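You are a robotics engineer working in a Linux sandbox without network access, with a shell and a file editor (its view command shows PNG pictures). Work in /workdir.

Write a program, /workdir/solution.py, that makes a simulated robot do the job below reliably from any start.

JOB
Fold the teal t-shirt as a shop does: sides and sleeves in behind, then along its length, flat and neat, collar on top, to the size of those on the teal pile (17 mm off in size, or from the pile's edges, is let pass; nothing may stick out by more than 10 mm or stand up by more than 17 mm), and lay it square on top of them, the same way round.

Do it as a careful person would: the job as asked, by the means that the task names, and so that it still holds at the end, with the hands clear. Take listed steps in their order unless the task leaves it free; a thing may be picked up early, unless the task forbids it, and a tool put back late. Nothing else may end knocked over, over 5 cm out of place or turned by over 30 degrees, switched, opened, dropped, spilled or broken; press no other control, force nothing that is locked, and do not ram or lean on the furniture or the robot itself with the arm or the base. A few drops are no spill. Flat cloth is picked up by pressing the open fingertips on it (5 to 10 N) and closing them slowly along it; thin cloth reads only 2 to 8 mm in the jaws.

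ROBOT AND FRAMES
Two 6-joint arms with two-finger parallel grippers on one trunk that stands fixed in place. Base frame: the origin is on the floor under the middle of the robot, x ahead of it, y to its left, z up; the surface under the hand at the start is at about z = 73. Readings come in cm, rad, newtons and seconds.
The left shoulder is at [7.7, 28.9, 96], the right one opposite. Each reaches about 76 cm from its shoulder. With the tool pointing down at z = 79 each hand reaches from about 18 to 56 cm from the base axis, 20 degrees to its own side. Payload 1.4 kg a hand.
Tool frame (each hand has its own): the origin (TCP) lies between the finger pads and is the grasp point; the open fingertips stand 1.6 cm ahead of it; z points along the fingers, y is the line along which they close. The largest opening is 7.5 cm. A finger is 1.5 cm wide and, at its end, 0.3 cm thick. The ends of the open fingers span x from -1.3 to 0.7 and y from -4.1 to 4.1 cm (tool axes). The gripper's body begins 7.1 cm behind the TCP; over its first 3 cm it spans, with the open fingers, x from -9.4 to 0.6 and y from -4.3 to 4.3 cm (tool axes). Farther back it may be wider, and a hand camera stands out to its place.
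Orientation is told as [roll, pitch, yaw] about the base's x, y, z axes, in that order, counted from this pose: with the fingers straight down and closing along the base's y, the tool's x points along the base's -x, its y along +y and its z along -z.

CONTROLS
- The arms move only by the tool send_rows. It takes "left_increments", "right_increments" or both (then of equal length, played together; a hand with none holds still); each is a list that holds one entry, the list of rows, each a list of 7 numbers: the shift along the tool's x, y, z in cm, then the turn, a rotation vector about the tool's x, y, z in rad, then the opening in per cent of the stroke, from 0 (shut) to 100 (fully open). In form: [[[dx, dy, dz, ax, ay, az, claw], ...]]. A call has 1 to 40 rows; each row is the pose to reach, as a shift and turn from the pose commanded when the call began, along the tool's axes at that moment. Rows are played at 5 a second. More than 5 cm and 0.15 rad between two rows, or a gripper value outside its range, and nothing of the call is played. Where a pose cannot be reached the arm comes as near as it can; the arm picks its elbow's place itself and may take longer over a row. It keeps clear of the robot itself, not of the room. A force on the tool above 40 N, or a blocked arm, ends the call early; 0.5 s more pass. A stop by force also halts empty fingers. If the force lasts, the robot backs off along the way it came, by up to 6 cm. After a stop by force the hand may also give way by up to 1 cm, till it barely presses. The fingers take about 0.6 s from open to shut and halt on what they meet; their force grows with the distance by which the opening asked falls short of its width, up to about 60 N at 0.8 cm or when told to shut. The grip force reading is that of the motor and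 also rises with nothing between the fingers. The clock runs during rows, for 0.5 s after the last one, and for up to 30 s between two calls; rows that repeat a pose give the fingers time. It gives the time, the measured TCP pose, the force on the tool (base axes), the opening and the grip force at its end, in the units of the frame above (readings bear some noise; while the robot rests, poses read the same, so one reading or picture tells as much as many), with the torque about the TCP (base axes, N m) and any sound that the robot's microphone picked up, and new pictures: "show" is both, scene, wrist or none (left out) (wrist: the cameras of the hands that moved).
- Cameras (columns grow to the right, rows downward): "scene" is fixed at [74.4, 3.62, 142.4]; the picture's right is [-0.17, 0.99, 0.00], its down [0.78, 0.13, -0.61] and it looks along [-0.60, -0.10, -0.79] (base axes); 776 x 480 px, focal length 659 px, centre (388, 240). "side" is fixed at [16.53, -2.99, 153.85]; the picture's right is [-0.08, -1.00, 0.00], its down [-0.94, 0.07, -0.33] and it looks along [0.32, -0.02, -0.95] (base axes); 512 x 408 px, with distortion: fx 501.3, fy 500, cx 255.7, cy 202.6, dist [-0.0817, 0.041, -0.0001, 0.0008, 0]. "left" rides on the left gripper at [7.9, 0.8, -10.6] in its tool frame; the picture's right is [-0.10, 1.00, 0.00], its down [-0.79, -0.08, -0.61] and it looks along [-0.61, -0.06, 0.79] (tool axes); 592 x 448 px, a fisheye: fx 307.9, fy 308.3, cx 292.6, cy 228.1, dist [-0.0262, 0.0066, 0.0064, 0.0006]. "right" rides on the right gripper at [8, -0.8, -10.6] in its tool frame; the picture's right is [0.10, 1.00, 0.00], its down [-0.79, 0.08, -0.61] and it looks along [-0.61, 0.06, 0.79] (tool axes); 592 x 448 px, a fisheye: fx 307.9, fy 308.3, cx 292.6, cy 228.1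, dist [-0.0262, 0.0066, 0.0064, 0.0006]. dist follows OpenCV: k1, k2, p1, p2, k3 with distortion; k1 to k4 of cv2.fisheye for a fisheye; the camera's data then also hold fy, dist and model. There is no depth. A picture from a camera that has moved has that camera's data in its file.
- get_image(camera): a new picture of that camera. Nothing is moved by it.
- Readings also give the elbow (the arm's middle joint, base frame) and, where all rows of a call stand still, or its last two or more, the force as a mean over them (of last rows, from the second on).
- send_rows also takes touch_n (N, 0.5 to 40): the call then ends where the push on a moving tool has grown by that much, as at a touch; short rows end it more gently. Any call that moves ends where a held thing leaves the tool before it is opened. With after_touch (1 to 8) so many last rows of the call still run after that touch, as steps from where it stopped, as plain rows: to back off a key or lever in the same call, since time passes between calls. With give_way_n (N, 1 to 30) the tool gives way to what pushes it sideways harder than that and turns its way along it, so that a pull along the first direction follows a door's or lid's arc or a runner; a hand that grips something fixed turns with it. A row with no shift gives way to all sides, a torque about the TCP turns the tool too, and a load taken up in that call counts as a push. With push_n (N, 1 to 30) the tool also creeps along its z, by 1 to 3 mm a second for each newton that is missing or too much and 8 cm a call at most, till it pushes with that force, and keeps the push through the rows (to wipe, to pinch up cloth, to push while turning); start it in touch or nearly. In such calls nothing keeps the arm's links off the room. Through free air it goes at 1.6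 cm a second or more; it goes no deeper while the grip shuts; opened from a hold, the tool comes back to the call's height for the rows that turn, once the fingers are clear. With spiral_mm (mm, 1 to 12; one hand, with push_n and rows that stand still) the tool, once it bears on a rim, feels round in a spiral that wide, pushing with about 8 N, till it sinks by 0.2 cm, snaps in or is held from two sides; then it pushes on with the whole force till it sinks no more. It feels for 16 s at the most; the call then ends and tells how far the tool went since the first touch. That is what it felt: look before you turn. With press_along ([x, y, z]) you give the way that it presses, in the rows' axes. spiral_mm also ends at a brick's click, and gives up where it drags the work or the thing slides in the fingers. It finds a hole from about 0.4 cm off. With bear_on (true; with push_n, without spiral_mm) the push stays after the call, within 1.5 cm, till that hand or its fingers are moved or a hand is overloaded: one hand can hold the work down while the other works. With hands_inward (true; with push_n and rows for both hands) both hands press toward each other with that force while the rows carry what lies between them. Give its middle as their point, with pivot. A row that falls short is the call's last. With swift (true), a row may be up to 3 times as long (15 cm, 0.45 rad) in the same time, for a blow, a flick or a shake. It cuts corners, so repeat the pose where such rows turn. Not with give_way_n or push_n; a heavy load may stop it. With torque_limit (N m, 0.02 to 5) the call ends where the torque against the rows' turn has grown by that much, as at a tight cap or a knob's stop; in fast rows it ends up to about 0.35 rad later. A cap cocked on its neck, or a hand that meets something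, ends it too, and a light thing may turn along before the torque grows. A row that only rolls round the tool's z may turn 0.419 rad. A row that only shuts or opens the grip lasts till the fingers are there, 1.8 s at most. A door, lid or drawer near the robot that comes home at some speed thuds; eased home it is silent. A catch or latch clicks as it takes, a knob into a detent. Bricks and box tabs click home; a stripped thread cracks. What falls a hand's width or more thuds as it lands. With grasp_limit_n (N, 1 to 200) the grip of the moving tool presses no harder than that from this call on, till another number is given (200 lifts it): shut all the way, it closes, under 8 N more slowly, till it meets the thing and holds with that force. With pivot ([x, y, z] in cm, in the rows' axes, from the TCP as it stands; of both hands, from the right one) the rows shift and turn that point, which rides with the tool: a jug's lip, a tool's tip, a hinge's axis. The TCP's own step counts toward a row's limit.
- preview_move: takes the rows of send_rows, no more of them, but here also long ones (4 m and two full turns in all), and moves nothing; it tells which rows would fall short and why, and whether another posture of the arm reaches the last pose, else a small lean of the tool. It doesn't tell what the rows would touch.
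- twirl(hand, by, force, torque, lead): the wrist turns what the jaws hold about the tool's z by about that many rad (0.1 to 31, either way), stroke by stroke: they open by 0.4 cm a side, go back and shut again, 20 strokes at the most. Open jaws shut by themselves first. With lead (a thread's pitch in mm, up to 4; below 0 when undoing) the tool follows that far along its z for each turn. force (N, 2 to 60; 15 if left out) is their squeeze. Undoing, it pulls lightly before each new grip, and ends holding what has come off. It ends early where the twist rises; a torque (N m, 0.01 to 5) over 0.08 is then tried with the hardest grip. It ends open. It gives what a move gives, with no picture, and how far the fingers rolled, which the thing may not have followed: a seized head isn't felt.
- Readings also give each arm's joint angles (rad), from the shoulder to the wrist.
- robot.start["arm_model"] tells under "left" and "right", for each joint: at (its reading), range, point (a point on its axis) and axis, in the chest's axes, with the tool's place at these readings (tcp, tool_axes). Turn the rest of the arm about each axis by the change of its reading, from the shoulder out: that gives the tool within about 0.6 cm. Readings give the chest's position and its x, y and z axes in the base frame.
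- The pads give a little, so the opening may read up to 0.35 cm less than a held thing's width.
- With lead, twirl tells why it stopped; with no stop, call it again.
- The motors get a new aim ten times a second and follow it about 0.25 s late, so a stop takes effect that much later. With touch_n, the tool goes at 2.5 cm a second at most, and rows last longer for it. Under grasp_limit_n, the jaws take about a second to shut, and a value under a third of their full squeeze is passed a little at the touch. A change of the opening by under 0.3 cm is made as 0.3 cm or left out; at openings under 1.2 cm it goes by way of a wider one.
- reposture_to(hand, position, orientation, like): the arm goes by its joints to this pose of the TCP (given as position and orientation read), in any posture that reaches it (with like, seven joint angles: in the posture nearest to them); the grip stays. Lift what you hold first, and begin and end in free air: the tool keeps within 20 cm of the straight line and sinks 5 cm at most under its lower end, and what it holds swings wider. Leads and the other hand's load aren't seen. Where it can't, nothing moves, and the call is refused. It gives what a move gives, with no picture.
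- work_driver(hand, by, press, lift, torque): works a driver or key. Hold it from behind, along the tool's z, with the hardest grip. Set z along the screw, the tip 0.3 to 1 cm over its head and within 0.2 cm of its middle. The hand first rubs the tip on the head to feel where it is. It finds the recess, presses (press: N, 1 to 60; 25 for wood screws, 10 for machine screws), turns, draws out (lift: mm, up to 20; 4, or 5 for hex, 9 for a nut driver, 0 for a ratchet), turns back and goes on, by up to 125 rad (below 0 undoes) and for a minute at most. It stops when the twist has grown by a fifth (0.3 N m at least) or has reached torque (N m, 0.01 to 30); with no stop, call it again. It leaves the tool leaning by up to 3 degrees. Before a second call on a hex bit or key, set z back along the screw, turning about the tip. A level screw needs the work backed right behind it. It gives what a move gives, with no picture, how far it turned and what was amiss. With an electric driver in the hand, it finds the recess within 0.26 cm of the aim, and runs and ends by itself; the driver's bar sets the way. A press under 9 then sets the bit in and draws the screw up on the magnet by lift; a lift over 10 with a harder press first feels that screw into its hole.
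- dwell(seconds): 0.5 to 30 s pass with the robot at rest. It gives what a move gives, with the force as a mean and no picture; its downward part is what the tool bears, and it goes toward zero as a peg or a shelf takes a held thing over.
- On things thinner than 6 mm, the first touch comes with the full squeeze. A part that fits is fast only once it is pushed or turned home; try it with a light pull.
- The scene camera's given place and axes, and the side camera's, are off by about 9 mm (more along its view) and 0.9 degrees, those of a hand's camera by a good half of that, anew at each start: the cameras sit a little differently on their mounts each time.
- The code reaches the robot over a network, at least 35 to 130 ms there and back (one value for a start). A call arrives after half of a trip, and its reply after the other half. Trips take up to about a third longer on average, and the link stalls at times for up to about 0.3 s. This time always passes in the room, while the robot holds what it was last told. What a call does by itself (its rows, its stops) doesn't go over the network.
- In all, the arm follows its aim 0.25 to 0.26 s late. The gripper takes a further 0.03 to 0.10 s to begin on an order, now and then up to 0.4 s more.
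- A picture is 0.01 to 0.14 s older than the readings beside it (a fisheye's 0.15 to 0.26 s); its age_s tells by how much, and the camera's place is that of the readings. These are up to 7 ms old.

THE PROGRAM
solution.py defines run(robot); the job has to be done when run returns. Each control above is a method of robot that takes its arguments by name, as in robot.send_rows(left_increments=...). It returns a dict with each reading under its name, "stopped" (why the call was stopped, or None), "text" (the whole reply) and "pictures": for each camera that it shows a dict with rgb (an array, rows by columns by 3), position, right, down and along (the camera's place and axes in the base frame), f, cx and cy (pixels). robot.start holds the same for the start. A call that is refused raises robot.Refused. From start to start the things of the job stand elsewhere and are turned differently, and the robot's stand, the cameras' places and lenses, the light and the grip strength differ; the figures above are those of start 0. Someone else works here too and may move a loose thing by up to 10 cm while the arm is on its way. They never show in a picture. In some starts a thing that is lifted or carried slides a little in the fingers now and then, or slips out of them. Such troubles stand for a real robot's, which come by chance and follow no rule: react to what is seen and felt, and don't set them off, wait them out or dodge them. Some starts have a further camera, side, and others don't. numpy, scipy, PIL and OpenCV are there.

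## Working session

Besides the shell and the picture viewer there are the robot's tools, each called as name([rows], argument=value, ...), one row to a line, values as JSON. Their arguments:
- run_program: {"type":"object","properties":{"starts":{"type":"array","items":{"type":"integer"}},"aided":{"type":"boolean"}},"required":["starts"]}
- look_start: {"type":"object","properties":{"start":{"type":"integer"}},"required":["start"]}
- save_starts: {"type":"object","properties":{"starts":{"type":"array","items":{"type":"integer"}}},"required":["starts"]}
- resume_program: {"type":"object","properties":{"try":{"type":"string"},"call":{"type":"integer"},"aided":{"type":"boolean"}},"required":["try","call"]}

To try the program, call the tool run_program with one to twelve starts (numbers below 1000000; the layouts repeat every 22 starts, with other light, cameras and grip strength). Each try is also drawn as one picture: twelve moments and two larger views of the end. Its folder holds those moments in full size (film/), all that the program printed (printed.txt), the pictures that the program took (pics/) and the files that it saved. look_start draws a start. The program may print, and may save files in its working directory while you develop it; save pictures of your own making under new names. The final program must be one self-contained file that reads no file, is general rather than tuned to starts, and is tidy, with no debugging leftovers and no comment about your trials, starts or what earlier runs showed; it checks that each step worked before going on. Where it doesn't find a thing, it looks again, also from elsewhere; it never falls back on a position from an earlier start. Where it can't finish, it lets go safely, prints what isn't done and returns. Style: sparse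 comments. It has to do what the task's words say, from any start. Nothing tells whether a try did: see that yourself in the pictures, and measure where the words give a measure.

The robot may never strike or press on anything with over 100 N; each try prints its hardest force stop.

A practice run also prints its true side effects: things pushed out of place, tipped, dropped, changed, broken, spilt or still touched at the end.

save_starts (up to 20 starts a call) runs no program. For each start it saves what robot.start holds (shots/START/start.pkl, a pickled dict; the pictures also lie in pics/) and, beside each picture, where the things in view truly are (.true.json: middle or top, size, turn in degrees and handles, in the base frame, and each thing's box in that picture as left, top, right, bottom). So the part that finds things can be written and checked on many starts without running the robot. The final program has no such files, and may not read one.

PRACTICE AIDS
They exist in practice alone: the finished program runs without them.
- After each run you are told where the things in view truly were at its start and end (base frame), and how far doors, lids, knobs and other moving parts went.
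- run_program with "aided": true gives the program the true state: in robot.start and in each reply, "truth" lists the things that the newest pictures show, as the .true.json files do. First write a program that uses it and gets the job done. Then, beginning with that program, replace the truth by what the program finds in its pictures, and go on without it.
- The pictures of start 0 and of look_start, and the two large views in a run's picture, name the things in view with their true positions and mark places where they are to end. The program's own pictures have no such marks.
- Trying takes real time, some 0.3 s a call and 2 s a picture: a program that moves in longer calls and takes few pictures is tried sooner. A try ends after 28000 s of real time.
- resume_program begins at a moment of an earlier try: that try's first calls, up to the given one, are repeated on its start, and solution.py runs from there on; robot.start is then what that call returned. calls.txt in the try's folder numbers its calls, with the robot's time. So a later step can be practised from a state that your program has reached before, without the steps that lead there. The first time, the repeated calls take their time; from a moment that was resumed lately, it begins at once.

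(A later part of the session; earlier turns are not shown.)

run_program(starts=[16,38,60,82,104,126,2,26,51,67,100,124], aided=true)

```text
start 16: the program crashed; ended at 20 s after 11 calls; force stops 0; side effects: none; picture: runs/007_start16/film.png
truly, at the start (base frame, cm): teal t-shirt middle [44.4, -4.5, 73.2], its own corners (two of the hem, then the upper outer ends) [[22.0, -22.1, 73.2], [20.6, 11.2, 73.2], [54.8, 21.2, 73.3], [56.9, -29.2, 73.3]], the middle of its top edge [64.7, -3.6, 73.2], 100% lying open; folded teal t-shirt middle [34.5, 35.8, 76.1], turned -90.0 degrees; folded teal t-shirt middle [35.6, 34.9, 74.0], turned -93.0 degrees
truly, at the end (base frame, cm): teal t-shirt middle [46.2, 1.7, 73.3], its own corners (two of the hem, then the upper outer ends) [[24.5, -16.0, 73.2], [22.2, 17.3, 73.2], [53.8, 9.6, 74.6], [59.3, -21.9, 73.2]], the middle of its top edge [66.2, 3.9, 73.2], 98% lying open; folded teal t-shirt middle [34.5, 35.8, 76.1], turned -90.0 degrees; folded teal t-shirt middle [35.6, 34.9, 74.0], turned -93.0 degrees
Traceback (most recent call last):
  File "solution.py", line 288, in run
    side(b,'right',S,Frame(22.5,1,0),V,-1)
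    ~~~~^^^^^^^^^^^^^^^^^^^^^^^^^^^^^^^^^^
  File "solution.py", line 255, in side
    b.go({h:[(S(U[h],g*mid[h],z[h]+1.2),R[h],None),(S(U[h],g*mid[h],z[h]),None,None),(None,None,None,V['F'])] for h in HANDS},step=0.6,tag='press',show='both')
    ~~~~^^^^^^^^^^^^^^^^^^^^^^^^^^^^^^^^^^^^^^^^^^^^^^^^^^^^^^^^^^^^^^^^^^^^^^^^^^^^^^^^^^^^^^^^^^^^^^^^^^^^^^^^^^^^^^^^^^^^^^^^^^^^^^^^^^^^^^^^^^^^^^^^^^^^^^^
  File "solution.py", line 188, in go
    return s.play({h:p+[p[-1]]*hold for h,p in P.items()},tag,**kw)
           ~~~~~~^^^^^^^^^^^^^^^^^^^^^^^^^^^^^^^^^^^^^^^^^^^^^^^^^^
  File "solution.py", line 154, in play
    r=s.r.send_rows(swift=True,**a,**k) if s.swift(a) else s.r.send_rows(**a,**k)
      ~~~~~~~~~~~~~^^^^^^^^^^^^^^^^^^^^
Refused: row 1 steps farther than a row can; nothing moved

start 38: the program crashed; ended at 15 s after 11 calls; force stops 0; side effects: none; picture: runs/007_start38/film.png
truly, at the start (base frame, cm): teal t-shirt middle [44.4, -4.5, 73.2], its own corners (two of the hem, then the upper outer ends) [[22.0, -22.1, 73.2], [20.6, 11.2, 73.2], [54.8, 21.2, 73.3], [56.9, -29.2, 73.3]], the middle of its top edge [64.7, -3.6, 73.2], 100% lying open; folded teal t-shirt middle [34.5, 35.8, 76.1], turned -90.0 degrees; folded teal t-shirt middle [35.6, 34.9, 74.0], turned -93.0 degrees
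truly, at the end (base frame, cm): teal t-shirt middle [44.4, -4.5, 73.2], its own corners (two of the hem, then the upper outer ends) [[22.0, -22.1, 73.2], [20.6, 11.2, 73.2], [54.8, 21.2, 73.3], [56.9, -29.2, 73.3]], the middle of its top edge [64.7, -3.6, 73.2], 100% lying open; folded teal t-shirt middle [35.6, 34.9, 74.0], turned -93.0 degrees; folded teal t-shirt middle [34.5, 35.8, 76.1], turned -90.0 degrees
Traceback (most recent call last):
  File "solution.py", line 288, in run
    side(b,'right',S,Frame(22.5,1,0),V,-1)
    ~~~~^^^^^^^^^^^^^^^^^^^^^^^^^^^^^^^^^^
  File "solution.py", line 255, in side
    b.go({h:[(S(U[h],g*mid[h],z[h]+1.2),R[h],None),(S(U[h],g*mid[h],z[h]),None,None),(None,None,None,V['F'])] for h in HANDS},step=0.6,tag='press',show='both')
    ~~~~^^^^^^^^^^^^^^^^^^^^^^^^^^^^^^^^^^^^^^^^^^^^^^^^^^^^^^^^^^^^^^^^^^^^^^^^^^^^^^^^^^^^^^^^^^^^^^^^^^^^^^^^^^^^^^^^^^^^^^^^^^^^^^^^^^^^^^^^^^^^^^^^^^^^^^^
  File "solution.py", line 188, in go
    return s.play({h:p+[p[-1]]*hold for h,p in P.items()},tag,**kw)
           ~~~~~~^^^^^^^^^^^^^^^^^^^^^^^^^^^^^^^^^^^^^^^^^^^^^^^^^^
  File "solution.py", line 154, in play
    r=s.r.send_rows(swift=True,**a,**k) if s.swift(a) else s.r.send_rows(**a,**k)
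      ~~~~~~~~~~~~~^^^^^^^^^^^^^^^^^^^^
Refused: row 1 steps farther than a row can; nothing moved

start 60: the program crashed; ended at 21 s after 11 calls; force stops 0; side effects: none; picture: runs/007_start60/film.png
truly, at the start (base frame, cm): teal t-shirt middle [44.4, -4.5, 73.2], its own corners (two of the hem, then the upper outer ends) [[22.0, -22.1, 73.2], [20.6, 11.2, 73.2], [54.8, 21.2, 73.3], [56.9, -29.2, 73.3]], the middle of its top edge [64.7, -3.6, 73.2], 100% lying open; folded teal t-shirt middle [34.5, 35.8, 76.1], turned -90.0 degrees; folded teal t-shirt middle [35.6, 34.9, 74.0], turned -93.0 degrees
truly, at the end (base frame, cm): teal t-shirt middle [45.1, 2.6, 73.5], its own corners (two of the hem, then the upper outer ends) [[22.1, -12.8, 73.2], [22.7, 10.6, 75.8], [58.3, 14.8, 75.1], [56.9, -21.0, 73.2]], the middle of its top edge [65.2, 4.4, 73.2], 87% lying open; folded teal t-shirt middle [34.5, 35.8, 76.1], turned -90.0 degrees; folded teal t-shirt middle [35.6, 34.9, 74.0], turned -93.0 degrees
Traceback (most recent call last):
  File "solution.py", line 288, in run
    side(b,'right',S,Frame(22.5,1,0),V,-1)
    ~~~~^^^^^^^^^^^^^^^^^^^^^^^^^^^^^^^^^^
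  File "solution.py", line 255, in side
    b.go({h:[(S(U[h],g*mid[h],z[h]+1.2),R[h],None),(S(U[h],g*mid[h],z[h]),None,None),(None,None,None,V['F'])] for h in HANDS},step=0.6,tag='press',show='both')
    ~~~~^^^^^^^^^^^^^^^^^^^^^^^^^^^^^^^^^^^^^^^^^^^^^^^^^^^^^^^^^^^^^^^^^^^^^^^^^^^^^^^^^^^^^^^^^^^^^^^^^^^^^^^^^^^^^^^^^^^^^^^^^^^^^^^^^^^^^^^^^^^^^^^^^^^^^^^
  File "solution.py", line 188, in go
    return s.play({h:p+[p[-1]]*hold for h,p in P.items()},tag,**kw)
           ~~~~~~^^^^^^^^^^^^^^^^^^^^^^^^^^^^^^^^^^^^^^^^^^^^^^^^^^
  File "solution.py", line 154, in play
    r=s.r.send_rows(swift=True,**a,**k) if s.swift(a) else s.r.send_rows(**a,**k)
      ~~~~~~~~~~~~~^^^^^^^^^^^^^^^^^^^^
Refused: row 1 steps farther than a row can; nothing moved

start 82: the program crashed; ended at 20 s after 11 calls; force stops 0; side effects: none; picture: runs/007_start82/film.png
truly, at the start (base frame, cm): teal t-shirt middle [44.4, -4.5, 73.2], its own corners (two of the hem, then the upper outer ends) [[22.0, -22.1, 73.2], [20.6, 11.2, 73.2], [54.8, 21.2, 73.3], [56.9, -29.2, 73.3]], the middle of its top edge [64.7, -3.6, 73.2], 100% lying open; folded teal t-shirt middle [34.5, 35.8, 76.1], turned -90.0 degrees; folded teal t-shirt middle [35.6, 34.9, 74.0], turned -93.0 degrees
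truly, at the end (base frame, cm): teal t-shirt middle [42.2, 0.0, 73.3], its own corners (two of the hem, then the upper outer ends) [[16.7, -12.2, 72.5], [23.4, 11.3, 74.5], [57.0, 22.9, 73.1], [49.3, -26.7, 73.2]], the middle of its top edge [62.1, -3.2, 73.2], 100% lying open; folded teal t-shirt middle [34.5, 35.8, 76.1], turned -90.0 degrees; folded teal t-shirt middle [35.6, 34.9, 74.0], turned -93.0 degrees
Traceback (most recent call last):
  File "solution.py", line 288, in run
    side(b,'right',S,Frame(22.5,1,0),V,-1)
    ~~~~^^^^^^^^^^^^^^^^^^^^^^^^^^^^^^^^^^
  File "solution.py", line 255, in side
    b.go({h:[(S(U[h],g*mid[h],z[h]+1.2),R[h],None),(S(U[h],g*mid[h],z[h]),None,None),(None,None,None,V['F'])] for h in HANDS},step=0.6,tag='press',show='both')
    ~~~~^^^^^^^^^^^^^^^^^^^^^^^^^^^^^^^^^^^^^^^^^^^^^^^^^^^^^^^^^^^^^^^^^^^^^^^^^^^^^^^^^^^^^^^^^^^^^^^^^^^^^^^^^^^^^^^^^^^^^^^^^^^^^^^^^^^^^^^^^^^^^^^^^^^^^^^
  File "solution.py", line 188, in go
    return s.play({h:p+[p[-1]]*hold for h,p in P.items()},tag,**kw)
           ~~~~~~^^^^^^^^^^^^^^^^^^^^^^^^^^^^^^^^^^^^^^^^^^^^^^^^^^
  File "solution.py", line 154, in play
    r=s.r.send_rows(swift=True,**a,**k) if s.swift(a) else s.r.send_rows(**a,**k)
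      ~~~~~~~~~~~~~^^^^^^^^^^^^^^^^^^^^
Refused: row 1 steps farther than a row can; nothing moved

start 104: the program crashed; ended at 15 s after 11 calls; force stops 0; side effects: none; picture: runs/007_start104/film.png
truly, at the start (base frame, cm): teal t-shirt middle [44.4, -4.5, 73.2], its own corners (two of the hem, then the upper outer ends) [[22.0, -22.1, 73.2], [20.6, 11.2, 73.2], [54.8, 21.2, 73.3], [56.9, -29.2, 73.3]], the middle of its top edge [64.7, -3.6, 73.2], 100% lying open; folded teal t-shirt middle [34.5, 35.8, 76.1], turned -90.0 degrees; folded teal t-shirt middle [35.6, 34.9, 74.0], turned -93.0 degrees
truly, at the end (base frame, cm): teal t-shirt middle [44.4, -4.5, 73.2], its own corners (two of the hem, then the upper outer ends) [[22.0, -22.1, 73.2], [20.6, 11.2, 73.2], [54.8, 21.2, 73.3], [56.9, -29.2, 73.3]], the middle of its top edge [64.7, -3.6, 73.2], 100% lying open; folded teal t-shirt middle [34.5, 35.8, 76.1], turned -90.0 degrees; folded teal t-shirt middle [35.6, 34.9, 74.0], turned -93.0 degrees
Traceback (most recent call last):
  File "solution.py", line 288, in run
    side(b,'right',S,Frame(22.5,1,0),V,-1)
    ~~~~^^^^^^^^^^^^^^^^^^^^^^^^^^^^^^^^^^
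  File "solution.py", line 255, in side
    b.go({h:[(S(U[h],g*mid[h],z[h]+1.2),R[h],None),(S(U[h],g*mid[h],z[h]),None,None),(None,None,None,V['F'])] for h in HANDS},step=0.6,tag='press',show='both')
    ~~~~^^^^^^^^^^^^^^^^^^^^^^^^^^^^^^^^^^^^^^^^^^^^^^^^^^^^^^^^^^^^^^^^^^^^^^^^^^^^^^^^^^^^^^^^^^^^^^^^^^^^^^^^^^^^^^^^^^^^^^^^^^^^^^^^^^^^^^^^^^^^^^^^^^^^^^^
  File "solution.py", line 188, in go
    return s.play({h:p+[p[-1]]*hold for h,p in P.items()},tag,**kw)
           ~~~~~~^^^^^^^^^^^^^^^^^^^^^^^^^^^^^^^^^^^^^^^^^^^^^^^^^^
  File "solution.py", line 154, in play
    r=s.r.send_rows(swift=True,**a,**k) if s.swift(a) else s.r.send_rows(**a,**k)
      ~~~~~~~~~~~~~^^^^^^^^^^^^^^^^^^^^
Refused: row 1 steps farther than a row can; nothing moved

start 126: the program crashed; ended at 20 s after 11 calls; force stops 0; side effects: none; picture: runs/007_start126/film.png
truly, at the start (base frame, cm): teal t-shirt middle [44.4, -4.5, 73.2], its own corners (two of the hem, then the upper outer ends) [[22.0, -22.1, 73.2], [20.6, 11.2, 73.2], [54.8, 21.2, 73.3], [56.9, -29.2, 73.3]], the middle of its top edge [64.7, -3.6, 73.2], 100% lying open; folded teal t-shirt middle [34.5, 35.8, 76.1], turned -90.0 degrees; folded teal t-shirt middle [35.6, 34.9, 74.0], turned -93.0 degrees
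truly, at the end (base frame, cm): teal t-shirt middle [45.2, 3.0, 73.3], its own corners (two of the hem, then the upper outer ends) [[22.2, -12.8, 73.2], [22.6, 18.9, 73.9], [54.0, 15.5, 76.4], [56.6, -21.5, 73.2]], the middle of its top edge [65.3, 3.8, 73.2], 97% lying open; folded teal t-shirt middle [34.5, 35.8, 76.1], turned -90.0 degrees; folded teal t-shirt middle [35.6, 34.9, 74.0], turned -93.0 degrees
Traceback (most recent call last):
  File "solution.py", line 288, in run
    side(b,'right',S,Frame(22.5,1,0),V,-1)
    ~~~~^^^^^^^^^^^^^^^^^^^^^^^^^^^^^^^^^^
  File "solution.py", line 255, in side
    b.go({h:[(S(U[h],g*mid[h],z[h]+1.2),R[h],None),(S(U[h],g*mid[h],z[h]),None,None),(None,None,None,V['F'])] for h in HANDS},step=0.6,tag='press',show='both')
    ~~~~^^^^^^^^^^^^^^^^^^^^^^^^^^^^^^^^^^^^^^^^^^^^^^^^^^^^^^^^^^^^^^^^^^^^^^^^^^^^^^^^^^^^^^^^^^^^^^^^^^^^^^^^^^^^^^^^^^^^^^^^^^^^^^^^^^^^^^^^^^^^^^^^^^^^^^^
  File "solution.py", line 188, in go
    return s.play({h:p+[p[-1]]*hold for h,p in P.items()},tag,**kw)
           ~~~~~~^^^^^^^^^^^^^^^^^^^^^^^^^^^^^^^^^^^^^^^^^^^^^^^^^^
  File "solution.py", line 154, in play
    r=s.r.send_rows(swift=True,**a,**k) if s.swift(a) else s.r.send_rows(**a,**k)
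      ~~~~~~~~~~~~~^^^^^^^^^^^^^^^^^^^^
Refused: row 1 steps farther than a row can; nothing moved

start 2: the program crashed; ended at 24 s after 15 calls; force stops 0; side effects: none; picture: runs/007_start2/film.png
truly, at the start (base frame, cm): teal t-shirt middle [49.4, -9.8, 73.2], its own corners (two of the hem, then the upper outer ends) [[32.5, -32.8, 73.2], [22.2, -1.2, 73.2], [52.4, 17.7, 73.3], [68.1, -30.2, 73.3]], the middle of its top edge [68.7, -3.5, 73.2], 100% lying open; folded teal t-shirt middle [35.9, 41.8, 76.1], turned -90.0 degrees; folded teal t-shirt middle [37.0, 40.9, 74.0], turned -92.0 degrees
truly, at the end (base frame, cm): teal t-shirt middle [45.7, -4.5, 73.2], its own corners (two of the hem, then the upper outer ends) [[23.8, -21.9, 73.2], [22.0, 11.2, 73.2], [56.5, 20.9, 73.2], [57.6, -29.4, 73.2]], the middle of its top edge [65.7, -4.0, 73.2], 100% lying open; folded teal t-shirt middle [37.0, 40.9, 74.0], turned -92.0 degrees; folded teal t-shirt middle [35.9, 41.8, 76.1], turned -90.0 degrees
Traceback (most recent call last):
  File "solution.py", line 288, in run
    side(b,'right',S,Frame(22.5,1,0),V,-1)
    ~~~~^^^^^^^^^^^^^^^^^^^^^^^^^^^^^^^^^^
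  File "solution.py", line 255, in side
    b.go({h:[(S(U[h],g*mid[h],z[h]+1.2),R[h],None),(S(U[h],g*mid[h],z[h]),None,None),(None,None,None,V['F'])] for h in HANDS},step=0.6,tag='press',show='both')
    ~~~~^^^^^^^^^^^^^^^^^^^^^^^^^^^^^^^^^^^^^^^^^^^^^^^^^^^^^^^^^^^^^^^^^^^^^^^^^^^^^^^^^^^^^^^^^^^^^^^^^^^^^^^^^^^^^^^^^^^^^^^^^^^^^^^^^^^^^^^^^^^^^^^^^^^^^^^
  File "solution.py", line 188, in go
    return s.play({h:p+[p[-1]]*hold for h,p in P.items()},tag,**kw)
           ~~~~~~^^^^^^^^^^^^^^^^^^^^^^^^^^^^^^^^^^^^^^^^^^^^^^^^^^
  File "solution.py", line 154, in play
    r=s.r.send_rows(swift=True,**a,**k) if s.swift(a) else s.r.send_rows(**a,**k)
      ~~~~~~~~~~~~~^^^^^^^^^^^^^^^^^^^^
Refused: row 1 steps farther than a row can; nothing moved

start 26: the program crashed; ended at 24 s after 15 calls; force stops 0; side effects: none; picture: runs/007_start26/film.png
truly, at the start (base frame, cm): teal t-shirt middle [43.4, 9.3, 73.2], its own corners (two of the hem, then the upper outer ends) [[17.3, -2.2, 73.2], [24.2, 30.3, 73.2], [59.8, 31.6, 73.3], [49.4, -17.8, 73.3]], the middle of its top edge [63.2, 5.1, 73.2], 100% lying open; folded teal t-shirt middle [40.1, 60.3, 76.1], turned -72.0 degrees; folded teal t-shirt middle [41.4, 60.3, 74.0], turned -75.0 degrees
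truly, at the end (base frame, cm): teal t-shirt middle [45.1, -2.3, 73.2], its own corners (two of the hem, then the upper outer ends) [[22.1, -18.8, 73.2], [23.0, 14.4, 73.2], [55.7, 23.0, 73.2], [56.9, -27.4, 73.2]], the middle of its top edge [65.1, -2.0, 73.2], 100% lying open
Traceback (most recent call last):
  File "solution.py", line 288, in run
    side(b,'right',S,Frame(22.5,1,0),V,-1)
    ~~~~^^^^^^^^^^^^^^^^^^^^^^^^^^^^^^^^^^
  File "solution.py", line 255, in side
    b.go({h:[(S(U[h],g*mid[h],z[h]+1.2),R[h],None),(S(U[h],g*mid[h],z[h]),None,None),(None,None,None,V['F'])] for h in HANDS},step=0.6,tag='press',show='both')
    ~~~~^^^^^^^^^^^^^^^^^^^^^^^^^^^^^^^^^^^^^^^^^^^^^^^^^^^^^^^^^^^^^^^^^^^^^^^^^^^^^^^^^^^^^^^^^^^^^^^^^^^^^^^^^^^^^^^^^^^^^^^^^^^^^^^^^^^^^^^^^^^^^^^^^^^^^^^
  File "solution.py", line 188, in go
    return s.play({h:p+[p[-1]]*hold for h,p in P.items()},tag,**kw)
           ~~~~~~^^^^^^^^^^^^^^^^^^^^^^^^^^^^^^^^^^^^^^^^^^^^^^^^^^
  File "solution.py", line 154, in play
    r=s.r.send_rows(swift=True,**a,**k) if s.swift(a) else s.r.send_rows(**a,**k)
      ~~~~~~~~~~~~~^^^^^^^^^^^^^^^^^^^^
Refused: row 1 steps farther than a row can; nothing moved

start 51: the program crashed; ended at 25 s after 15 calls; force stops 0; side effects: none; picture: runs/007_start51/film.png
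truly, at the start (base frame, cm): teal t-shirt middle [55.1, 2.7, 73.2], its own corners (two of the hem, then the upper outer ends) [[32.5, -14.7, 73.2], [31.4, 18.6, 73.2], [65.8, 28.3, 73.3], [67.4, -22.1, 73.3]], the middle of its top edge [75.4, 3.4, 73.2], 100% lying open; folded teal t-shirt middle [48.6, 40.3, 76.1], turned -72.0 degrees; folded teal t-shirt middle [49.9, 40.2, 74.0], turned -75.0 degrees
truly, at the end (base frame, cm): teal t-shirt middle [45.9, -3.5, 73.2], its own corners (two of the hem, then the upper outer ends) [[23.0, -20.0, 73.2], [23.2, 13.2, 73.1], [57.4, 21.6, 73.2], [57.2, -28.8, 73.2]], the middle of its top edge [65.9, -3.5, 73.2], 100% lying open
Traceback (most recent call last):
  File "solution.py", line 288, in run
    side(b,'right',S,Frame(22.5,1,0),V,-1)
    ~~~~^^^^^^^^^^^^^^^^^^^^^^^^^^^^^^^^^^
  File "solution.py", line 255, in side
    b.go({h:[(S(U[h],g*mid[h],z[h]+1.2),R[h],None),(S(U[h],g*mid[h],z[h]),None,None),(None,None,None,V['F'])] for h in HANDS},step=0.6,tag='press',show='both')
    ~~~~^^^^^^^^^^^^^^^^^^^^^^^^^^^^^^^^^^^^^^^^^^^^^^^^^^^^^^^^^^^^^^^^^^^^^^^^^^^^^^^^^^^^^^^^^^^^^^^^^^^^^^^^^^^^^^^^^^^^^^^^^^^^^^^^^^^^^^^^^^^^^^^^^^^^^^^
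  File "solution.py", line 188, in go
    return s.play({h:p+[p[-1]]*hold for h,p in P.items()},tag,**kw)
           ~~~~~~^^^^^^^^^^^^^^^^^^^^^^^^^^^^^^^^^^^^^^^^^^^^^^^^^^
  File "solution.py", line 154, in play
    r=s.r.send_rows(swift=True,**a,**k) if s.swift(a) else s.r.send_rows(**a,**k)
      ~~~~~~~~~~~~~^^^^^^^^^^^^^^^^^^^^
Refused: row 1 steps farther than a row can; nothing moved

start 67: the program crashed; ended at 24 s after 15 calls; force stops 0; side effects: none; picture: runs/007_start67/film.png
truly, at the start (base frame, cm): teal t-shirt middle [52.8, -10.3, 73.2], its own corners (two of the hem, then the upper outer ends) [[25.7, -19.2, 73.2], [35.7, 12.6, 73.2], [71.3, 10.3, 73.3], [56.1, -37.8, 73.3]], the middle of its top edge [72.1, -16.4, 73.2], 100% lying open; folded teal t-shirt middle [47.7, 38.8, 76.1], turned -85.0 degrees; folded teal t-shirt middle [49.0, 38.4, 74.0], turned -88.0 degrees
truly, at the end (base frame, cm): teal t-shirt middle [45.9, -4.7, 73.2], its own corners (two of the hem, then the upper outer ends) [[23.0, -21.2, 73.2], [23.2, 12.0, 73.2], [57.5, 20.3, 73.2], [56.9, -30.1, 73.2]], the middle of its top edge [66.0, -5.0, 73.2], 100% lying open; folded teal t-shirt middle [47.7, 38.8, 76.1], turned -85.0 degrees; folded teal t-shirt middle [49.0, 38.4, 74.0], turned -88.0 degrees
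Traceback (most recent call last):
  File "solution.py", line 288, in run
    side(b,'right',S,Frame(22.5,1,0),V,-1)
    ~~~~^^^^^^^^^^^^^^^^^^^^^^^^^^^^^^^^^^
  File "solution.py", line 255, in side
    b.go({h:[(S(U[h],g*mid[h],z[h]+1.2),R[h],None),(S(U[h],g*mid[h],z[h]),None,None),(None,None,None,V['F'])] for h in HANDS},step=0.6,tag='press',show='both')
    ~~~~^^^^^^^^^^^^^^^^^^^^^^^^^^^^^^^^^^^^^^^^^^^^^^^^^^^^^^^^^^^^^^^^^^^^^^^^^^^^^^^^^^^^^^^^^^^^^^^^^^^^^^^^^^^^^^^^^^^^^^^^^^^^^^^^^^^^^^^^^^^^^^^^^^^^^^^
  File "solution.py", line 188, in go
    return s.play({h:p+[p[-1]]*hold for h,p in P.items()},tag,**kw)
           ~~~~~~^^^^^^^^^^^^^^^^^^^^^^^^^^^^^^^^^^^^^^^^^^^^^^^^^^
  File "solution.py", line 154, in play
    r=s.r.send_rows(swift=True,**a,**k) if s.swift(a) else s.r.send_rows(**a,**k)
      ~~~~~~~~~~~~~^^^^^^^^^^^^^^^^^^^^
Refused: row 1 steps farther than a row can; nothing moved

start 100: the program crashed; ended at 26 s after 15 calls; force stops 0; side effects: none; picture: runs/007_start100/film.png
truly, at the start (base frame, cm): teal t-shirt middle [53.3, 9.3, 73.2], its own corners (two of the hem, then the upper outer ends) [[29.0, -5.6, 73.2], [31.5, 27.6, 73.2], [66.7, 33.6, 73.3], [62.9, -16.8, 73.3]], the middle of its top edge [73.5, 7.7, 73.2], 100% lying open; folded teal t-shirt middle [50.8, 46.6, 76.1], turned -71.0 degrees; folded teal t-shirt middle [52.1, 46.5, 74.0], turned -73.0 degrees
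truly, at the end (base frame, cm): teal t-shirt middle [45.9, -3.0, 73.2], its own corners (two of the hem, then the upper outer ends) [[23.1, -19.7, 73.2], [23.3, 13.5, 73.1], [57.0, 22.3, 73.3], [57.5, -28.1, 73.2]], the middle of its top edge [65.9, -2.8, 73.2], 100% lying open
Traceback (most recent call last):
  File "solution.py", line 288, in run
    side(b,'right',S,Frame(22.5,1,0),V,-1)
    ~~~~^^^^^^^^^^^^^^^^^^^^^^^^^^^^^^^^^^
  File "solution.py", line 255, in side
    b.go({h:[(S(U[h],g*mid[h],z[h]+1.2),R[h],None),(S(U[h],g*mid[h],z[h]),None,None),(None,None,None,V['F'])] for h in HANDS},step=0.6,tag='press',show='both')
    ~~~~^^^^^^^^^^^^^^^^^^^^^^^^^^^^^^^^^^^^^^^^^^^^^^^^^^^^^^^^^^^^^^^^^^^^^^^^^^^^^^^^^^^^^^^^^^^^^^^^^^^^^^^^^^^^^^^^^^^^^^^^^^^^^^^^^^^^^^^^^^^^^^^^^^^^^^^
  File "solution.py", line 188, in go
    return s.play({h:p+[p[-1]]*hold for h,p in P.items()},tag,**kw)
           ~~~~~~^^^^^^^^^^^^^^^^^^^^^^^^^^^^^^^^^^^^^^^^^^^^^^^^^^
  File "solution.py", line 154, in play
    r=s.r.send_rows(swift=True,**a,**k) if s.swift(a) else s.r.send_rows(**a,**k)
      ~~~~~~~~~~~~~^^^^^^^^^^^^^^^^^^^^
Refused: row 1 steps farther than a row can; nothing moved

start 124: the program crashed; ended at 25 s after 15 calls; force stops 0; side effects: none; picture: runs/007_start124/film.png
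truly, at the start (base frame, cm): teal t-shirt middle [50.4, -9.3, 73.2], its own corners (two of the hem, then the upper outer ends) [[32.5, -31.5, 73.2], [23.6, 0.6, 73.2], [54.8, 18.0, 73.3], [68.1, -30.6, 73.3]], the middle of its top edge [69.9, -4.0, 73.2], 100% lying open; folded teal t-shirt middle [46.2, 39.7, 76.1], turned -97.0 degrees; folded teal t-shirt middle [47.1, 38.2, 74.0], turned -99.0 degrees
truly, at the end (base frame, cm): teal t-shirt middle [45.7, -4.5, 73.2], its own corners (two of the hem, then the upper outer ends) [[23.6, -21.7, 73.2], [22.3, 11.5, 73.2], [57.0, 20.7, 73.2], [57.3, -29.5, 73.3]], the middle of its top edge [65.7, -4.3, 73.2], 100% lying open; folded teal t-shirt middle [46.2, 39.7, 76.1], turned -97.0 degrees; folded teal t-shirt middle [47.1, 38.2, 74.0], turned -99.0 degrees
Traceback (most recent call last):
  File "solution.py", line 288, in run
    side(b,'right',S,Frame(22.5,1,0),V,-1)
    ~~~~^^^^^^^^^^^^^^^^^^^^^^^^^^^^^^^^^^
  File "solution.py", line 255, in side
    b.go({h:[(S(U[h],g*mid[h],z[h]+1.2),R[h],None),(S(U[h],g*mid[h],z[h]),None,None),(None,None,None,V['F'])] for h in HANDS},step=0.6,tag='press',show='both')
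    ~~~~^^^^^^^^^^^^^^^^^^^^^^^^^^^^^^^^^^^^^^^^^^^^^^^^^^^^^^^^^^^^^^^^^^^^^^^^^^^^^^^^^^^^^^^^^^^^^^^^^^^^^^^^^^^^^^^^^^^^^^^^^^^^^^^^^^^^^^^^^^^^^^^^^^^^^^^
  File "solution.py", line 188, in go
    return s.play({h:p+[p[-1]]*hold for h,p in P.items()},tag,**kw)
           ~~~~~~^^^^^^^^^^^^^^^^^^^^^^^^^^^^^^^^^^^^^^^^^^^^^^^^^^
  File "solution.py", line 154, in play
    r=s.r.send_rows(swift=True,**a,**k) if s.swift(a) else s.r.send_rows(**a,**k)
      ~~~~~~~~~~~~~^^^^^^^^^^^^^^^^^^^^
Refused: row 1 steps farther than a row can; nothing moved
```

```bash
cd /workdir; for s in 16 38 60; do echo == $s; head -45 runs/007_start$s/log.txt | cut -c1-150 | sed 's/  */ /g' | awk '/^#7/{exit} {print}'; done
```

```text
== 16
{'w': 2.5, 'out': 0.4, 'lean': 5, 'F': 5, 'lim': 8, 'us': 33, 'k': 0.8}
 fix left [-0.02 -0.45 0.03] [ 1.1 -3.2 -2. ] 147 0.48
 shift [ 0. -0.45 0. ] [-1.7 2.9 -2.1]
 fix right [0.11 0.02 0.23] [ 0.8 -1.1 -1.4] 133 0.57
 shift [0.27 0.05 0. ] [-1.3 -0.4 1.4]
#1 above t=3.5 real=9 
 l [53.18 21.04 75.57] err [-0.06 0.57 -0.1 ] [0.7 0.2 0. ] F [0.5, -0.2, 2.6] w 2.5 g 0.1
 r [24.3 10.35 75.78] err [-0.23 -0.15 0.08] [-0.5 -0.4 0.2] F [0.4, 0.9, 2.3] w 2.5 g 0.1
 T [[22.0, -22.1, 73.2], [20.6, 11.2, 73.2], [54.8, 21.2, 73.3], [56.9, -29.2, 73.3]] [64.7, -3.6, 73.2] top 73.9
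 fix left [ 0.03 0.47 -0.02] [-0.7 -0. 0.1] 50 0.66
 shift [0.01 0.02 0. ] [-1.8 2.3 -1.9]
 fix right [-0.26 -0.16 0.5 ] [0.4 0.1 0.5] 80 0.44
 shift [ 0.22 -0.11 0. ] [-1.6 -0.6 0.8]
#2 press t=5.6 real=57 
 l [53.42 20.5 73.22] err [0.18 0.03 0.05] [-0. -0.5 0.2] F [6.9, 0.1, 10.0] w 2.5 g 0.1
 r [24.72 10.8 73.6 ] err [0.19 0.3 0.4 ] [ 0.7 -0.7 -0.2] F [-2.8, -3.5, 10.0] w 2.5 g 0.2
 T [[22.0, -22.1, 73.2], [20.6, 11.2, 73.3], [54.8, 21.2, 73.1], [56.9, -29.2, 73.3]] [64.7, -3.6, 73.2] top 73.8
 fix left [0.2 0.1 0.09] [-0.1 0. 0.1] 39 0.76
 fix right [-0.33 0.03 0.33] [-0.6 0.1 0.1] 53 0.26
#3 close t=7.5 real=135 
 l [53.39 19.51 73.22] err [0.09 0.29 0.16] [ 0.4 -0. 0.2] F [-3.4, 2.3, 6.5] w 0.16 g 45.2
 r [24.77 10.25 73.64] err [0.19 1. 0.55] [ 2.4 -0.7 -0. ] F [5.7, 11.4, 5.8] w 0.0 g 28.8
 T [[21.6, -21.5, 73.2], [20.9, 11.8, 73.2], [54.9, 20.0, 73.1], [56.5, -29.0, 73.3]] [64.5, -3.5, 73.2] top 74.1
#4 pull t=9.5 real=214 
 l [55.09 27.59 73.75] err [-0.41 0.28 -0.75] [0.6 1.2 0.6] F [16.7, -0.4, -3.3] w 0.26 g 9.6
 r [26.55 18.32 74.56] err [ 0.16 -0.23 0.06] [-1. -0.8 -0.1] F [0.1, 0.8, 2.4] w 0.0 g 28.3
 T [[24.6, -16.0, 73.2], [22.2, 17.2, 73.2], [56.4, 27.3, 73.3], [59.2, -22.0, 73.2]] [66.2, 3.8, 73.2] top 74.3
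#5 half t=11.7 real=263 
 l [55.39 13.35 84.68] err [-0.11 -0.35 -0.16] [-1. 0.6 -1.2] F [-6.5, 2.5, -2.0] w 0.22 g 9.0
 r [26.46 13.3 77.09] err [ 0.06 -0.4 -0.75] [-1.1 -0. -0.2] F [6.1, 10.1, -2.1] w 0.0 g 28.9
 T [[24.6, -16.0, 73.2], [22.3, 17.3, 73.6], [56.7, 13.5, 84.8], [59.3, -21.9, 73.2]] [66.2, 3.9, 73.2] top 85.3
#6 over t=12.7 real=280 
 l [55.5 13.45 84.74] err [-0. 13.35 10.14] [-2.7 8.6 -1. ] F [-6.8, 2.4, -2.2] w 0.22 g 9.8
 r [26.51 12.56 77.44] err [0.11 3.71 2.84] [-2.7 -1.2 0.1] F [6.2, 9.3, -3.2] w 0.0 g 28.2
 T [[24.5, -16.0, 73.2], [22.3, 17.2, 73.6], [56.7, 13.6, 84.8], [59.3, -21.9, 73.2]] [66.2, 3.9, 73.2] top 85.4
== 38
{'w': 3.5, 'out': 0.5, 'lean': 4, 'F': 5, 'lim': 8, 'us': 29.5, 'k': 0.55}
 fix left [-0. -0.33 0.14] [ 0.6 -3.2 -2. ] 138 0.48
 shift [ 0.1 -0.33 0. ] [-2.4 2.1 -2. ]
 fix right [-0.22 0.08 0.26] [ 1.1 -1.5 -1.3] 151 0.42
 shift [-0.05 0.1 0. ] [-1.9 -0.3 1.3]
#1 above t=2.5 real=8 
 l [49.72 18.33 76.71] err [-0.13 0.52 1.08] [ 0.6 0.3 -0.1] F [1.2, 0.9, 3.1] w 3.5 g 0.0
 r [24.9 8.86 82.04] err [ 0.35 -1.24 6.33] [ 0.6 -1.5 0.1] F [-6.4, -11.6, -1.2] w 3.5 g 0.0
 T [[22.0, -22.1, 73.2], [20.6, 11.2, 73.2], [54.8, 21.2, 73.3], [56.9, -29.2, 73.3]] [64.7, -3.6, 73.2] top 73.9
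 fix left [-0.28 0.36 0.19] [-0.3 0.3 0.2] 53 0.74
 shift [-0.08 0.01 0. ] [-2.1 1.7 -1.9]
 fix right [ 0.78 -0.28 0.21] [-0. -1. 0.3] 117 0.57
 shift [ 0.82 -0.18 0. ] [-2.4 0.5 1.2]
#2 press t=3.4 real=13 
 l [49.78 18.63 76.57] err [-0.07 0.82 3.44] [0.2 0.2 0.1] F [0.7, -0.5, 2.7] w 3.5 g 0.0
 r [25.7 8.5 82.16] err [ 1.15 -1.6 8.94] [ 0.3 -2.4 0.1] F [-6.5, -12.0, -0.6] w 3.5 g 0.1
 T [[22.0, -22.1, 73.2], [20.6, 11.2, 73.2], [54.8, 21.2, 73.3], [56.9, -29.2, 73.3]] [64.7, -3.6, 73.2] top 73.9
 fix left [ 0.12 -0.06 -0.03] [-0.2 -0.3 -0. ] 49 0.8
 fix right [-0.72 0.05 0.52] [ 0.4 0.8 -0.1] 113 0.4
#3 close t=4.9 real=19 
 l [49.73 18.64 76.58] err [-0.19 2.58 3.57] [0.2 0.3 0.1] F [-2.7, 0.1, 1.9] w 2.9 g 0.1
 r [25.74 8.55 82.39] err [1.12 0.2 9.29] [ 0.2 -2.3 0.1] F [-6.2, -10.4, 0.8] w 3.09 g 0.1
 T [[22.0, -22.1, 73.2], [20.6, 11.2, 73.2], [54.8, 21.2, 73.3], [56.9, -29.2, 73.3]] [64.7, -3.6, 73.2] top 73.9
#4 pull t=6.9 real=27 
 l [50.16 18.22 78.53] err [-1.84 -6.07 4.03] [-1.2 2.7 2.4] F [3.8, -1.1, -3.5] w 0.0 g 33.7
 r [25.63 8.49 82.82] err [-0.77 -9.16 8.32] [-19. -2.4 3.8] F [-1.9, -3.2, 0.7] w 0.0 g 0.1
 T [[22.0, -22.1, 73.2], [20.6, 11.2, 73.2], [54.8, 21.2, 73.3], [56.9, -29.2, 73.3]] [64.7, -3.6, 73.2] top 73.9
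#5 half t=8.5 real=35 
 l [49.92 16.36 81.14] err [-2.08 2.66 1.16] [-4.2 9.7 2. ] F [-3.4, 1.3, -4.0] w 0.0 g 33.5
 r [25.51 8.6 83.73] err [-0.89 -5.1 7.39] [-23.2 -2.6 5.1] F [4.7, 9.6, -1.0] w 0.0 g 0.0
 T [[22.0, -22.1, 73.2], [20.6, 11.2, 73.2], [54.8, 21.2, 73.3], [56.9, -29.2, 73.3]] [64.7, -3.6, 73.2] top 73.9
#6 over t=9.6 real=44 
 l [49.64 13.23 81.84] err [-2.36 10.12 7.24] [-5.7 14.3 1.7] F [0.4, 0.4, -3.0] w 0.0 g 33.2
 r [25.35 6.49 85.08] err [-1.05 -3.26 10.48] [-26.8 -2.2 4.8] F [7.3, 10.5, 1.0] w 0.0 g 0.1
 T [[22.0, -22.1, 73.2], [20.6, 11.2, 73.2], [54.8, 21.2, 73.3], [56.9, -29.2, 73.3]] [64.7, -3.6, 73.2] top 73.9
== 60
{'w': 3, 'out': -0.6, 'lean': 0, 'F': 7, 'lim': 8, 'us': 33, 'k': 0.8}
 fix left [ 0.18 -0.03 0.32] [ 1. -3. -2.4] 123 0.59
 shift [ 0.4 -0.07 0. ] [-2.5 1.9 -2.4]
 fix right [-0.23 0.14 0.32] [ 0.7 -1.1 -1.4] 149 0.42
 shift [-0.04 0.16 0. ] [-1.3 -0.1 1.4]
#1 above t=3.2 real=9 
 l [53.36 19.57 75.61] err [0.07 0.35 0.01] [ 0.4 -0.1 -0.1] F [1.2, -0.8, 2.5] w 2.99 g 0.2
 r [24.46 9.11 75.46] err [-0.12 -0.14 -0.13] [-0.7 -0.6 0.1] F [1.8, 1.5, 2.6] w 2.99 g 0.1
 T [[22.0, -22.1, 73.2], [20.6, 11.2, 73.2], [54.8, 21.2, 73.3], [56.9, -29.2, 73.3]] [64.7, -3.6, 73.2] top 73.9
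 fix left [-0.37 -0.07 0.21] [-0.2 -0.2 0. ] 47 0.84
 shift [ 0.19 -0.16 0. ] [-2.7 1.8 -2.4]
 fix right [ 0.03 -0.42 0.51] [-0.2 0.5 0.2] 61 0.27
 shift [ 0.17 -0.25 0. ] [-0.7 -0.4 1.1]
#2 press t=5.3 real=39 
 l [53.49 19.31 73.11] err [0.2 0.09 0.01] [ 0.2 -0.5 -0.1] F [7.0, -0.6, 10.6] w 2.99 g 0.1
 r [24.83 9.1 73.53] err [ 0.25 -0.15 0.44] [-0.4 -0.7 -0.2] F [5.0, 4.2, 13.7] w 2.99 g 0.3
 T [[22.0, -22.1, 73.2], [20.6, 11.2, 73.3], [54.7, 21.2, 73.1], [56.9, -29.2, 73.3]] [64.7, -3.6, 73.2] top 73.8
 fix left [0.02 0.13 0.37] [-0.1 0.5 -0.1] 38 0.93
 fix right [-0.13 0. 0.59] [ 0.2 0. -0.1] 50 0.27
#3 close t=7.3 real=107 
 l [53.36 18.38 73.08] err [ 0.01 0.65 -0.02] [0.8 0.1 0.3] F [-12.7, 4.4, 8.8] w 0.2 g 57.1
 r [25.02 8.33 73.65] err [0.38 0.58 0.57] [ 1.5 -1.1 0.1] F [3.8, 6.7, 5.6] w 0.35 g 29.5
 T [[21.8, -21.4, 73.2], [21.4, 10.9, 73.2], [54.8, 18.9, 73.1], [56.9, -28.5, 73.3]] [64.4, -2.9, 73.2] top 74.7
#4 pull t=9.8 real=183 
 l [55.26 26.09 73.86] err [-0.24 0.28 -0.64] [0.5 0.8 0.3] F [14.5, -1.8, -2.5] w 0.29 g 11.2
 r [26.55 17.04 74.8 ] err [ 0.16 -0.01 0.3 ] [-0.3 -0.8 -0.1] F [-6.8, -11.6, 1.9] w 0.44 g 11.0
 T [[22.0, -12.6, 73.2], [23.6, 19.6, 73.9], [56.5, 26.3, 73.7], [56.7, -21.4, 73.3]] [65.3, 4.0, 73.2] top 75.5
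#5 half t=12.0 real=227 
 l [55.04 14.19 83.06] err [-0.46 0.49 -0.58] [-0.7 1.4 -0.7] F [-4.3, 0.9, -2.5] w 0.29 g 11.2
 r [26.25 13.13 76.01] err [-0.14 -0.57 -0.63] [-1.5 0.2 -0.1] F [7.1, 8.6, -3.0] w 0.44 g 10.8
 T [[22.1, -12.7, 73.2], [23.2, 16.1, 75.5], [56.2, 14.3, 83.3], [56.9, -21.1, 73.2]] [65.2, 4.4, 73.2] top 84.2
#6 over t=12.9 real=252 
 l [55.07 14.25 83.06] err [-0.43 12.65 8.46] [-0.5 8.4 -0.3] F [-4.0, 1.3, -2.9] w 0.29 g 10.5
 r [26.47 12.65 76.29] err [0.08 2.3 1.69] [-4.8 -1.2 0.2] F [6.6, 9.1, -3.0] w 0.44 g 10.2
 T [[22.1, -12.8, 73.2], [23.3, 15.6, 75.8], [56.2, 14.3, 83.3], [56.9, -21.1, 73.2]] [65.2, 4.4, 73.2] top 84.3
```

```bash
cd /workdir; for s in 82 104 126 2 26 51 67 100 124; do echo == $s; head -1 runs/007_start$s/log.txt; grep -A2 -E '^#[0-9]+ (close|pull)' runs/007_start$s/log.txt | cut -c1-150 | sed 's/  */ /g' | head -7| grep -v '^--'; done; ls runs/007_start16/pics | tr '\n' ' '
```

```text
== 82
{'w': 2.5, 'out': 0.4, 'lean': 5, 'F': 3, 'lim': None, 'us': 29.5, 'k': 0.55}
#3 close t=7.2 real=98 
 l [50.04 17.36 73.31] err [0.15 0.4 0.3 ] [ 0.1 -0.3 0.4] F [-12.2, 5.6, 4.1] w 0.0 g 45.1
 r [24.87 10.22 73.71] err [0.29 0.97 0.61] [ 2. -0.9 -0.1] F [5.2, 11.1, 3.1] w 0.18 g 59.1
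#4 pull t=9.2 real=163 
 l [51.76 25.48 73.77] err [-0.24 0.29 -0.73] [0.3 0.8 0.3] F [-2.7, -0.7, -2.0] w 0.0 g 45.8
 r [26.55 18.26 74.78] err [ 0.15 -0.29 0.28] [-0.8 -0.7 -0.3] F [-7.2, -11.1, 2.1] w 0.15 g 59.0
== 104
{'w': 2, 'out': 0.5, 'lean': 8, 'F': 5, 'lim': 15, 'us': 33, 'k': 0.8}
#3 close t=5.5 real=20 
 l [54.41 22.03 82.46] err [1.14 2.21 9.39] [-0.4 -2.1 0.6] F [-8.7, 0.6, -1.1] w 1.53 g 0.1
 r [25.98 13.38 81.08] err [1.42 3.53 7.98] [ 6.5 -5.6 0.4] F [5.4, 8.5, -2.6] w 1.65 g 0.0
#4 pull t=7.0 real=28 
 l [54.65 21.92 83.14] err [-0.85 -5.98 8.64] [-0.9 3.3 2.5] F [-1.4, -0.1, 0.6] w 0.0 g 36.8
 r [25.98 13.38 81.08] err [-0.42 -5.77 6.58] [-19.6 -6.5 3.7] F [6.4, 9.3, -1.8] w 0.0 g 19.7
== 126
{'w': 4, 'out': 1.2, 'lean': 4, 'F': 5, 'lim': 4, 'us': 29.5, 'k': 0.55}
#3 close t=8.1 real=125 
 l [49.77 16.4 73.28] err [-0.15 0.14 0.27] [0.2 0.7 0.1] F [-12.9, 4.4, 7.9] w 0.23 g 54.5
 r [24.74 9.5 73.69] err [0.12 0.95 0.6 ] [ 2.1 -0.5 0.1] F [4.0, 8.3, 5.2] w 0.28 g 8.0
#4 pull t=10.0 real=184 
 l [51.93 24.74 73.93] err [-0.07 0.25 -0.57] [0.1 0.2 0.5] F [14.8, -1.6, -3.0] w 0.3 g 6.6
 r [26.55 17.81 74.69] err [ 0.15 -0.04 0.19] [-0.6 -1. 0.1] F [-6.9, -10.9, 2.0] w 0.25 g 7.5
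== 2
{'w': 2.5, 'out': 0.4, 'lean': 5, 'F': 5, 'lim': 8, 'us': 29.5, 'k': 0.55}
#7 close t=13.4 real=154 
 l [50.42 19.49 75.33] err [-0.79 2.08 2.32] [0.7 0.4 2.3] F [-1.2, -0.2, 2.0] w 1.92 g 0.0
 r [26.4 8.8 81.86] err [ 1.79 -0.52 8.76] [ 0.7 -2.8 0.9] F [-4.9, -7.5, 0.0] w 1.89 g 0.1
#8 pull t=14.8 real=160 
 l [50.94 19.09 77.46] err [-1.06 -6.1 2.96] [-0.9 -0.7 5.5] F [-1.7, -0.9, -4.6] w 0.0 g 44.6
 r [26.48 8.77 82.19] err [ 1.48 -9.78 7.69] [-19.4 -3.4 5. ] F [-5.1, -9.9, -0.2] w 0.0 g 0.1
== 26
{'w': 3.5, 'out': 0.5, 'lean': 4, 'F': 5, 'lim': 8, 'us': 33, 'k': 0.8}
#7 close t=13.5 real=175 
 l [57.45 20.43 74.61] err [1.3 1.13 1.44] [ 1.2 0.8 -2.3] F [10.6, -2.0, -2.5] w 3.08 g 0.1
 r [26.54 9.6 83.47] err [ 1.43 -1.79 10.38] [ 0.1 -1.1 0.4] F [-2.1, -0.4, -4.4] w 3.1 g 0.1
#8 pull t=14.9 real=180 
 l [59.55 19.95 79.85] err [ 4.05 -6.45 5.35] [ -0.4 -11.1 -3.6] F [-4.0, -0.1, -2.9] w 1.49 g 0.0
 r [26.6 9.74 84.38] err [ 1.9 -7.91 9.88] [-15.4 -1.1 0.1] F [2.9, 4.6, -3.8] w 1.51 g 0.0
== 51
{'w': 3, 'out': -0.6, 'lean': 0, 'F': 7, 'lim': 8, 'us': 29.5, 'k': 0.55}
#7 close t=13.5 real=141 
 l [52.38 17.78 74.36] err [-0.34 1.67 1.25] [-0.2 1.9 -0.4] F [7.0, -1.1, -2.2] w 2.59 g 0.0
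 r [27.43 9.18 82.15] err [ 2.06 -0.46 9.06] [ 0.9 -1.7 0.6] F [-2.4, -1.6, -1.7] w 2.59 g 0.0
#8 pull t=14.8 real=149 
 l [55.16 17.09 80.31] err [ 3.16 -6.6 5.81] [ -2. -11.4 -0.7] F [-2.6, 0.3, -2.2] w 0.96 g 0.1
 r [27.37 9.35 82.82] err [ 2.67 -7.7 8.32] [-7.7 -1.3 1. ] F [-2.2, -2.1, -2.3] w 0.99 g 0.1
== 67
{'w': 2.5, 'out': 0.4, 'lean': 5, 'F': 3, 'lim': None, 'us': 33, 'k': 0.8}
#7 close t=13.7 real=159 
 l [56.33 19.8 75.44] err [0.09 1.3 2.22] [ 0.3 0.9 -0.1] F [3.8, -0.3, -0.6] w 1.98 g 0.0
 r [26.7 10.92 81.61] err [1.31 0.99 8.52] [ 3.5 -3.8 0.8] F [-6.0, -7.2, -2.8] w 1.98 g 0.1
#8 pull t=15.2 real=166 
 l [57.6 19.56 78.73] err [ 2.1 -7.74 4.23] [-0.5 -8.9 -0.2] F [0.6, 0.2, -2.5] w 0.0 g 43.5
 r [26.21 10.57 83.02] err [ 1.51 -7.98 8.52] [-17.2 -2.6 1.7] F [-3.6, -4.2, -3.7] w 0.0 g 44.3
== 100
{'w': 2, 'out': 0.5, 'lean': 8, 'F': 5, 'lim': 15, 'us': 29.5, 'k': 0.55}
#7 close t=14.9 real=178 
 l [53.33 19.34 74.81] err [0.5 0.83 1.8 ] [ 0.6 -0.2 -0.8] F [9.5, -2.1, -2.5] w 1.4 g 0.0
 r [30.33 8.47 87.95] err [ 4.84 -3.56 14.85] [ 8.4 -6.8 -0.5] F [7.5, 9.7, -0.4] w 1.43 g 0.1
#8 pull t=16.4 real=184 
 l [54.87 18.85 79.81] err [ 2.87 -6.94 5.31] [-0.8 -3.9 -1. ] F [0.7, -0.9, -2.4] w 0.0 g 11.1
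 r [30.32 8.58 89.75] err [ 5.62 -10.57 15.25] [-12.8 -7.7 -0.4] F [9.0, 12.1, 1.9] w 0.0 g 37.9
== 124
{'w': 4, 'out': 1.2, 'lean': 4, 'F': 5, 'lim': 4, 'us': 33, 'k': 0.8}
#7 close t=12.8 real=153 
 l [54.46 21.46 75.68] err [-0.59 2.68 2.57] [0.1 0.8 1.8] F [-9.4, 1.2, 2.1] w 3.57 g 0.1
 r [24.96 9.27 81.68] err [0.35 0.45 8.58] [-0.2 -1.5 0.4] F [-6.0, -10.2, -0.6] w 3.57 g 0.0
#8 pull t=15.1 real=161 
 l [55.92 21.03 77.91] err [ 0.42 -5.57 3.41] [-1.1 -2.4 3.8] F [10.5, -2.4, -1.8] w 0.57 g 0.1
 r [24.89 9.31 82.28] err [ 0.19 -8.54 7.78] [-16.2 -1.6 3.7] F [-6.8, -9.6, 0.0] w 0.72 g 0.1
000_left.json 000_left.png 000_right.json 000_right.png 000_scene.json 000_scene.png 000_side.json 000_side.png 001_left.json 001_left.png 001_right.json 001_right.png 002_left.json 002_left.png 002_right.json 002_right.png 002_scene.json 002_scene.png 003_left.json 003_left.png 003_right.json 003_right.png 003_scene.json 003_scene.png 004_left.json 004_left.png 004_right.json 004_right.png 004_scene.json 004_scene.png 005_left.json 005_left.png 005_right.json 005_right.png 005_scene.json 005_scene.png 006_left.json 006_left.png 006_right.json 006_right.png 006_scene.json 006_scene.png 007_left.json 007_left.png 007_right.json 007_right.png 009_left.json 009_left.png 009_right.json 009_right.png 009_scene.json 009_scene.png 010_left.json 010_left.png 010_right.json 010_right.png 
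```

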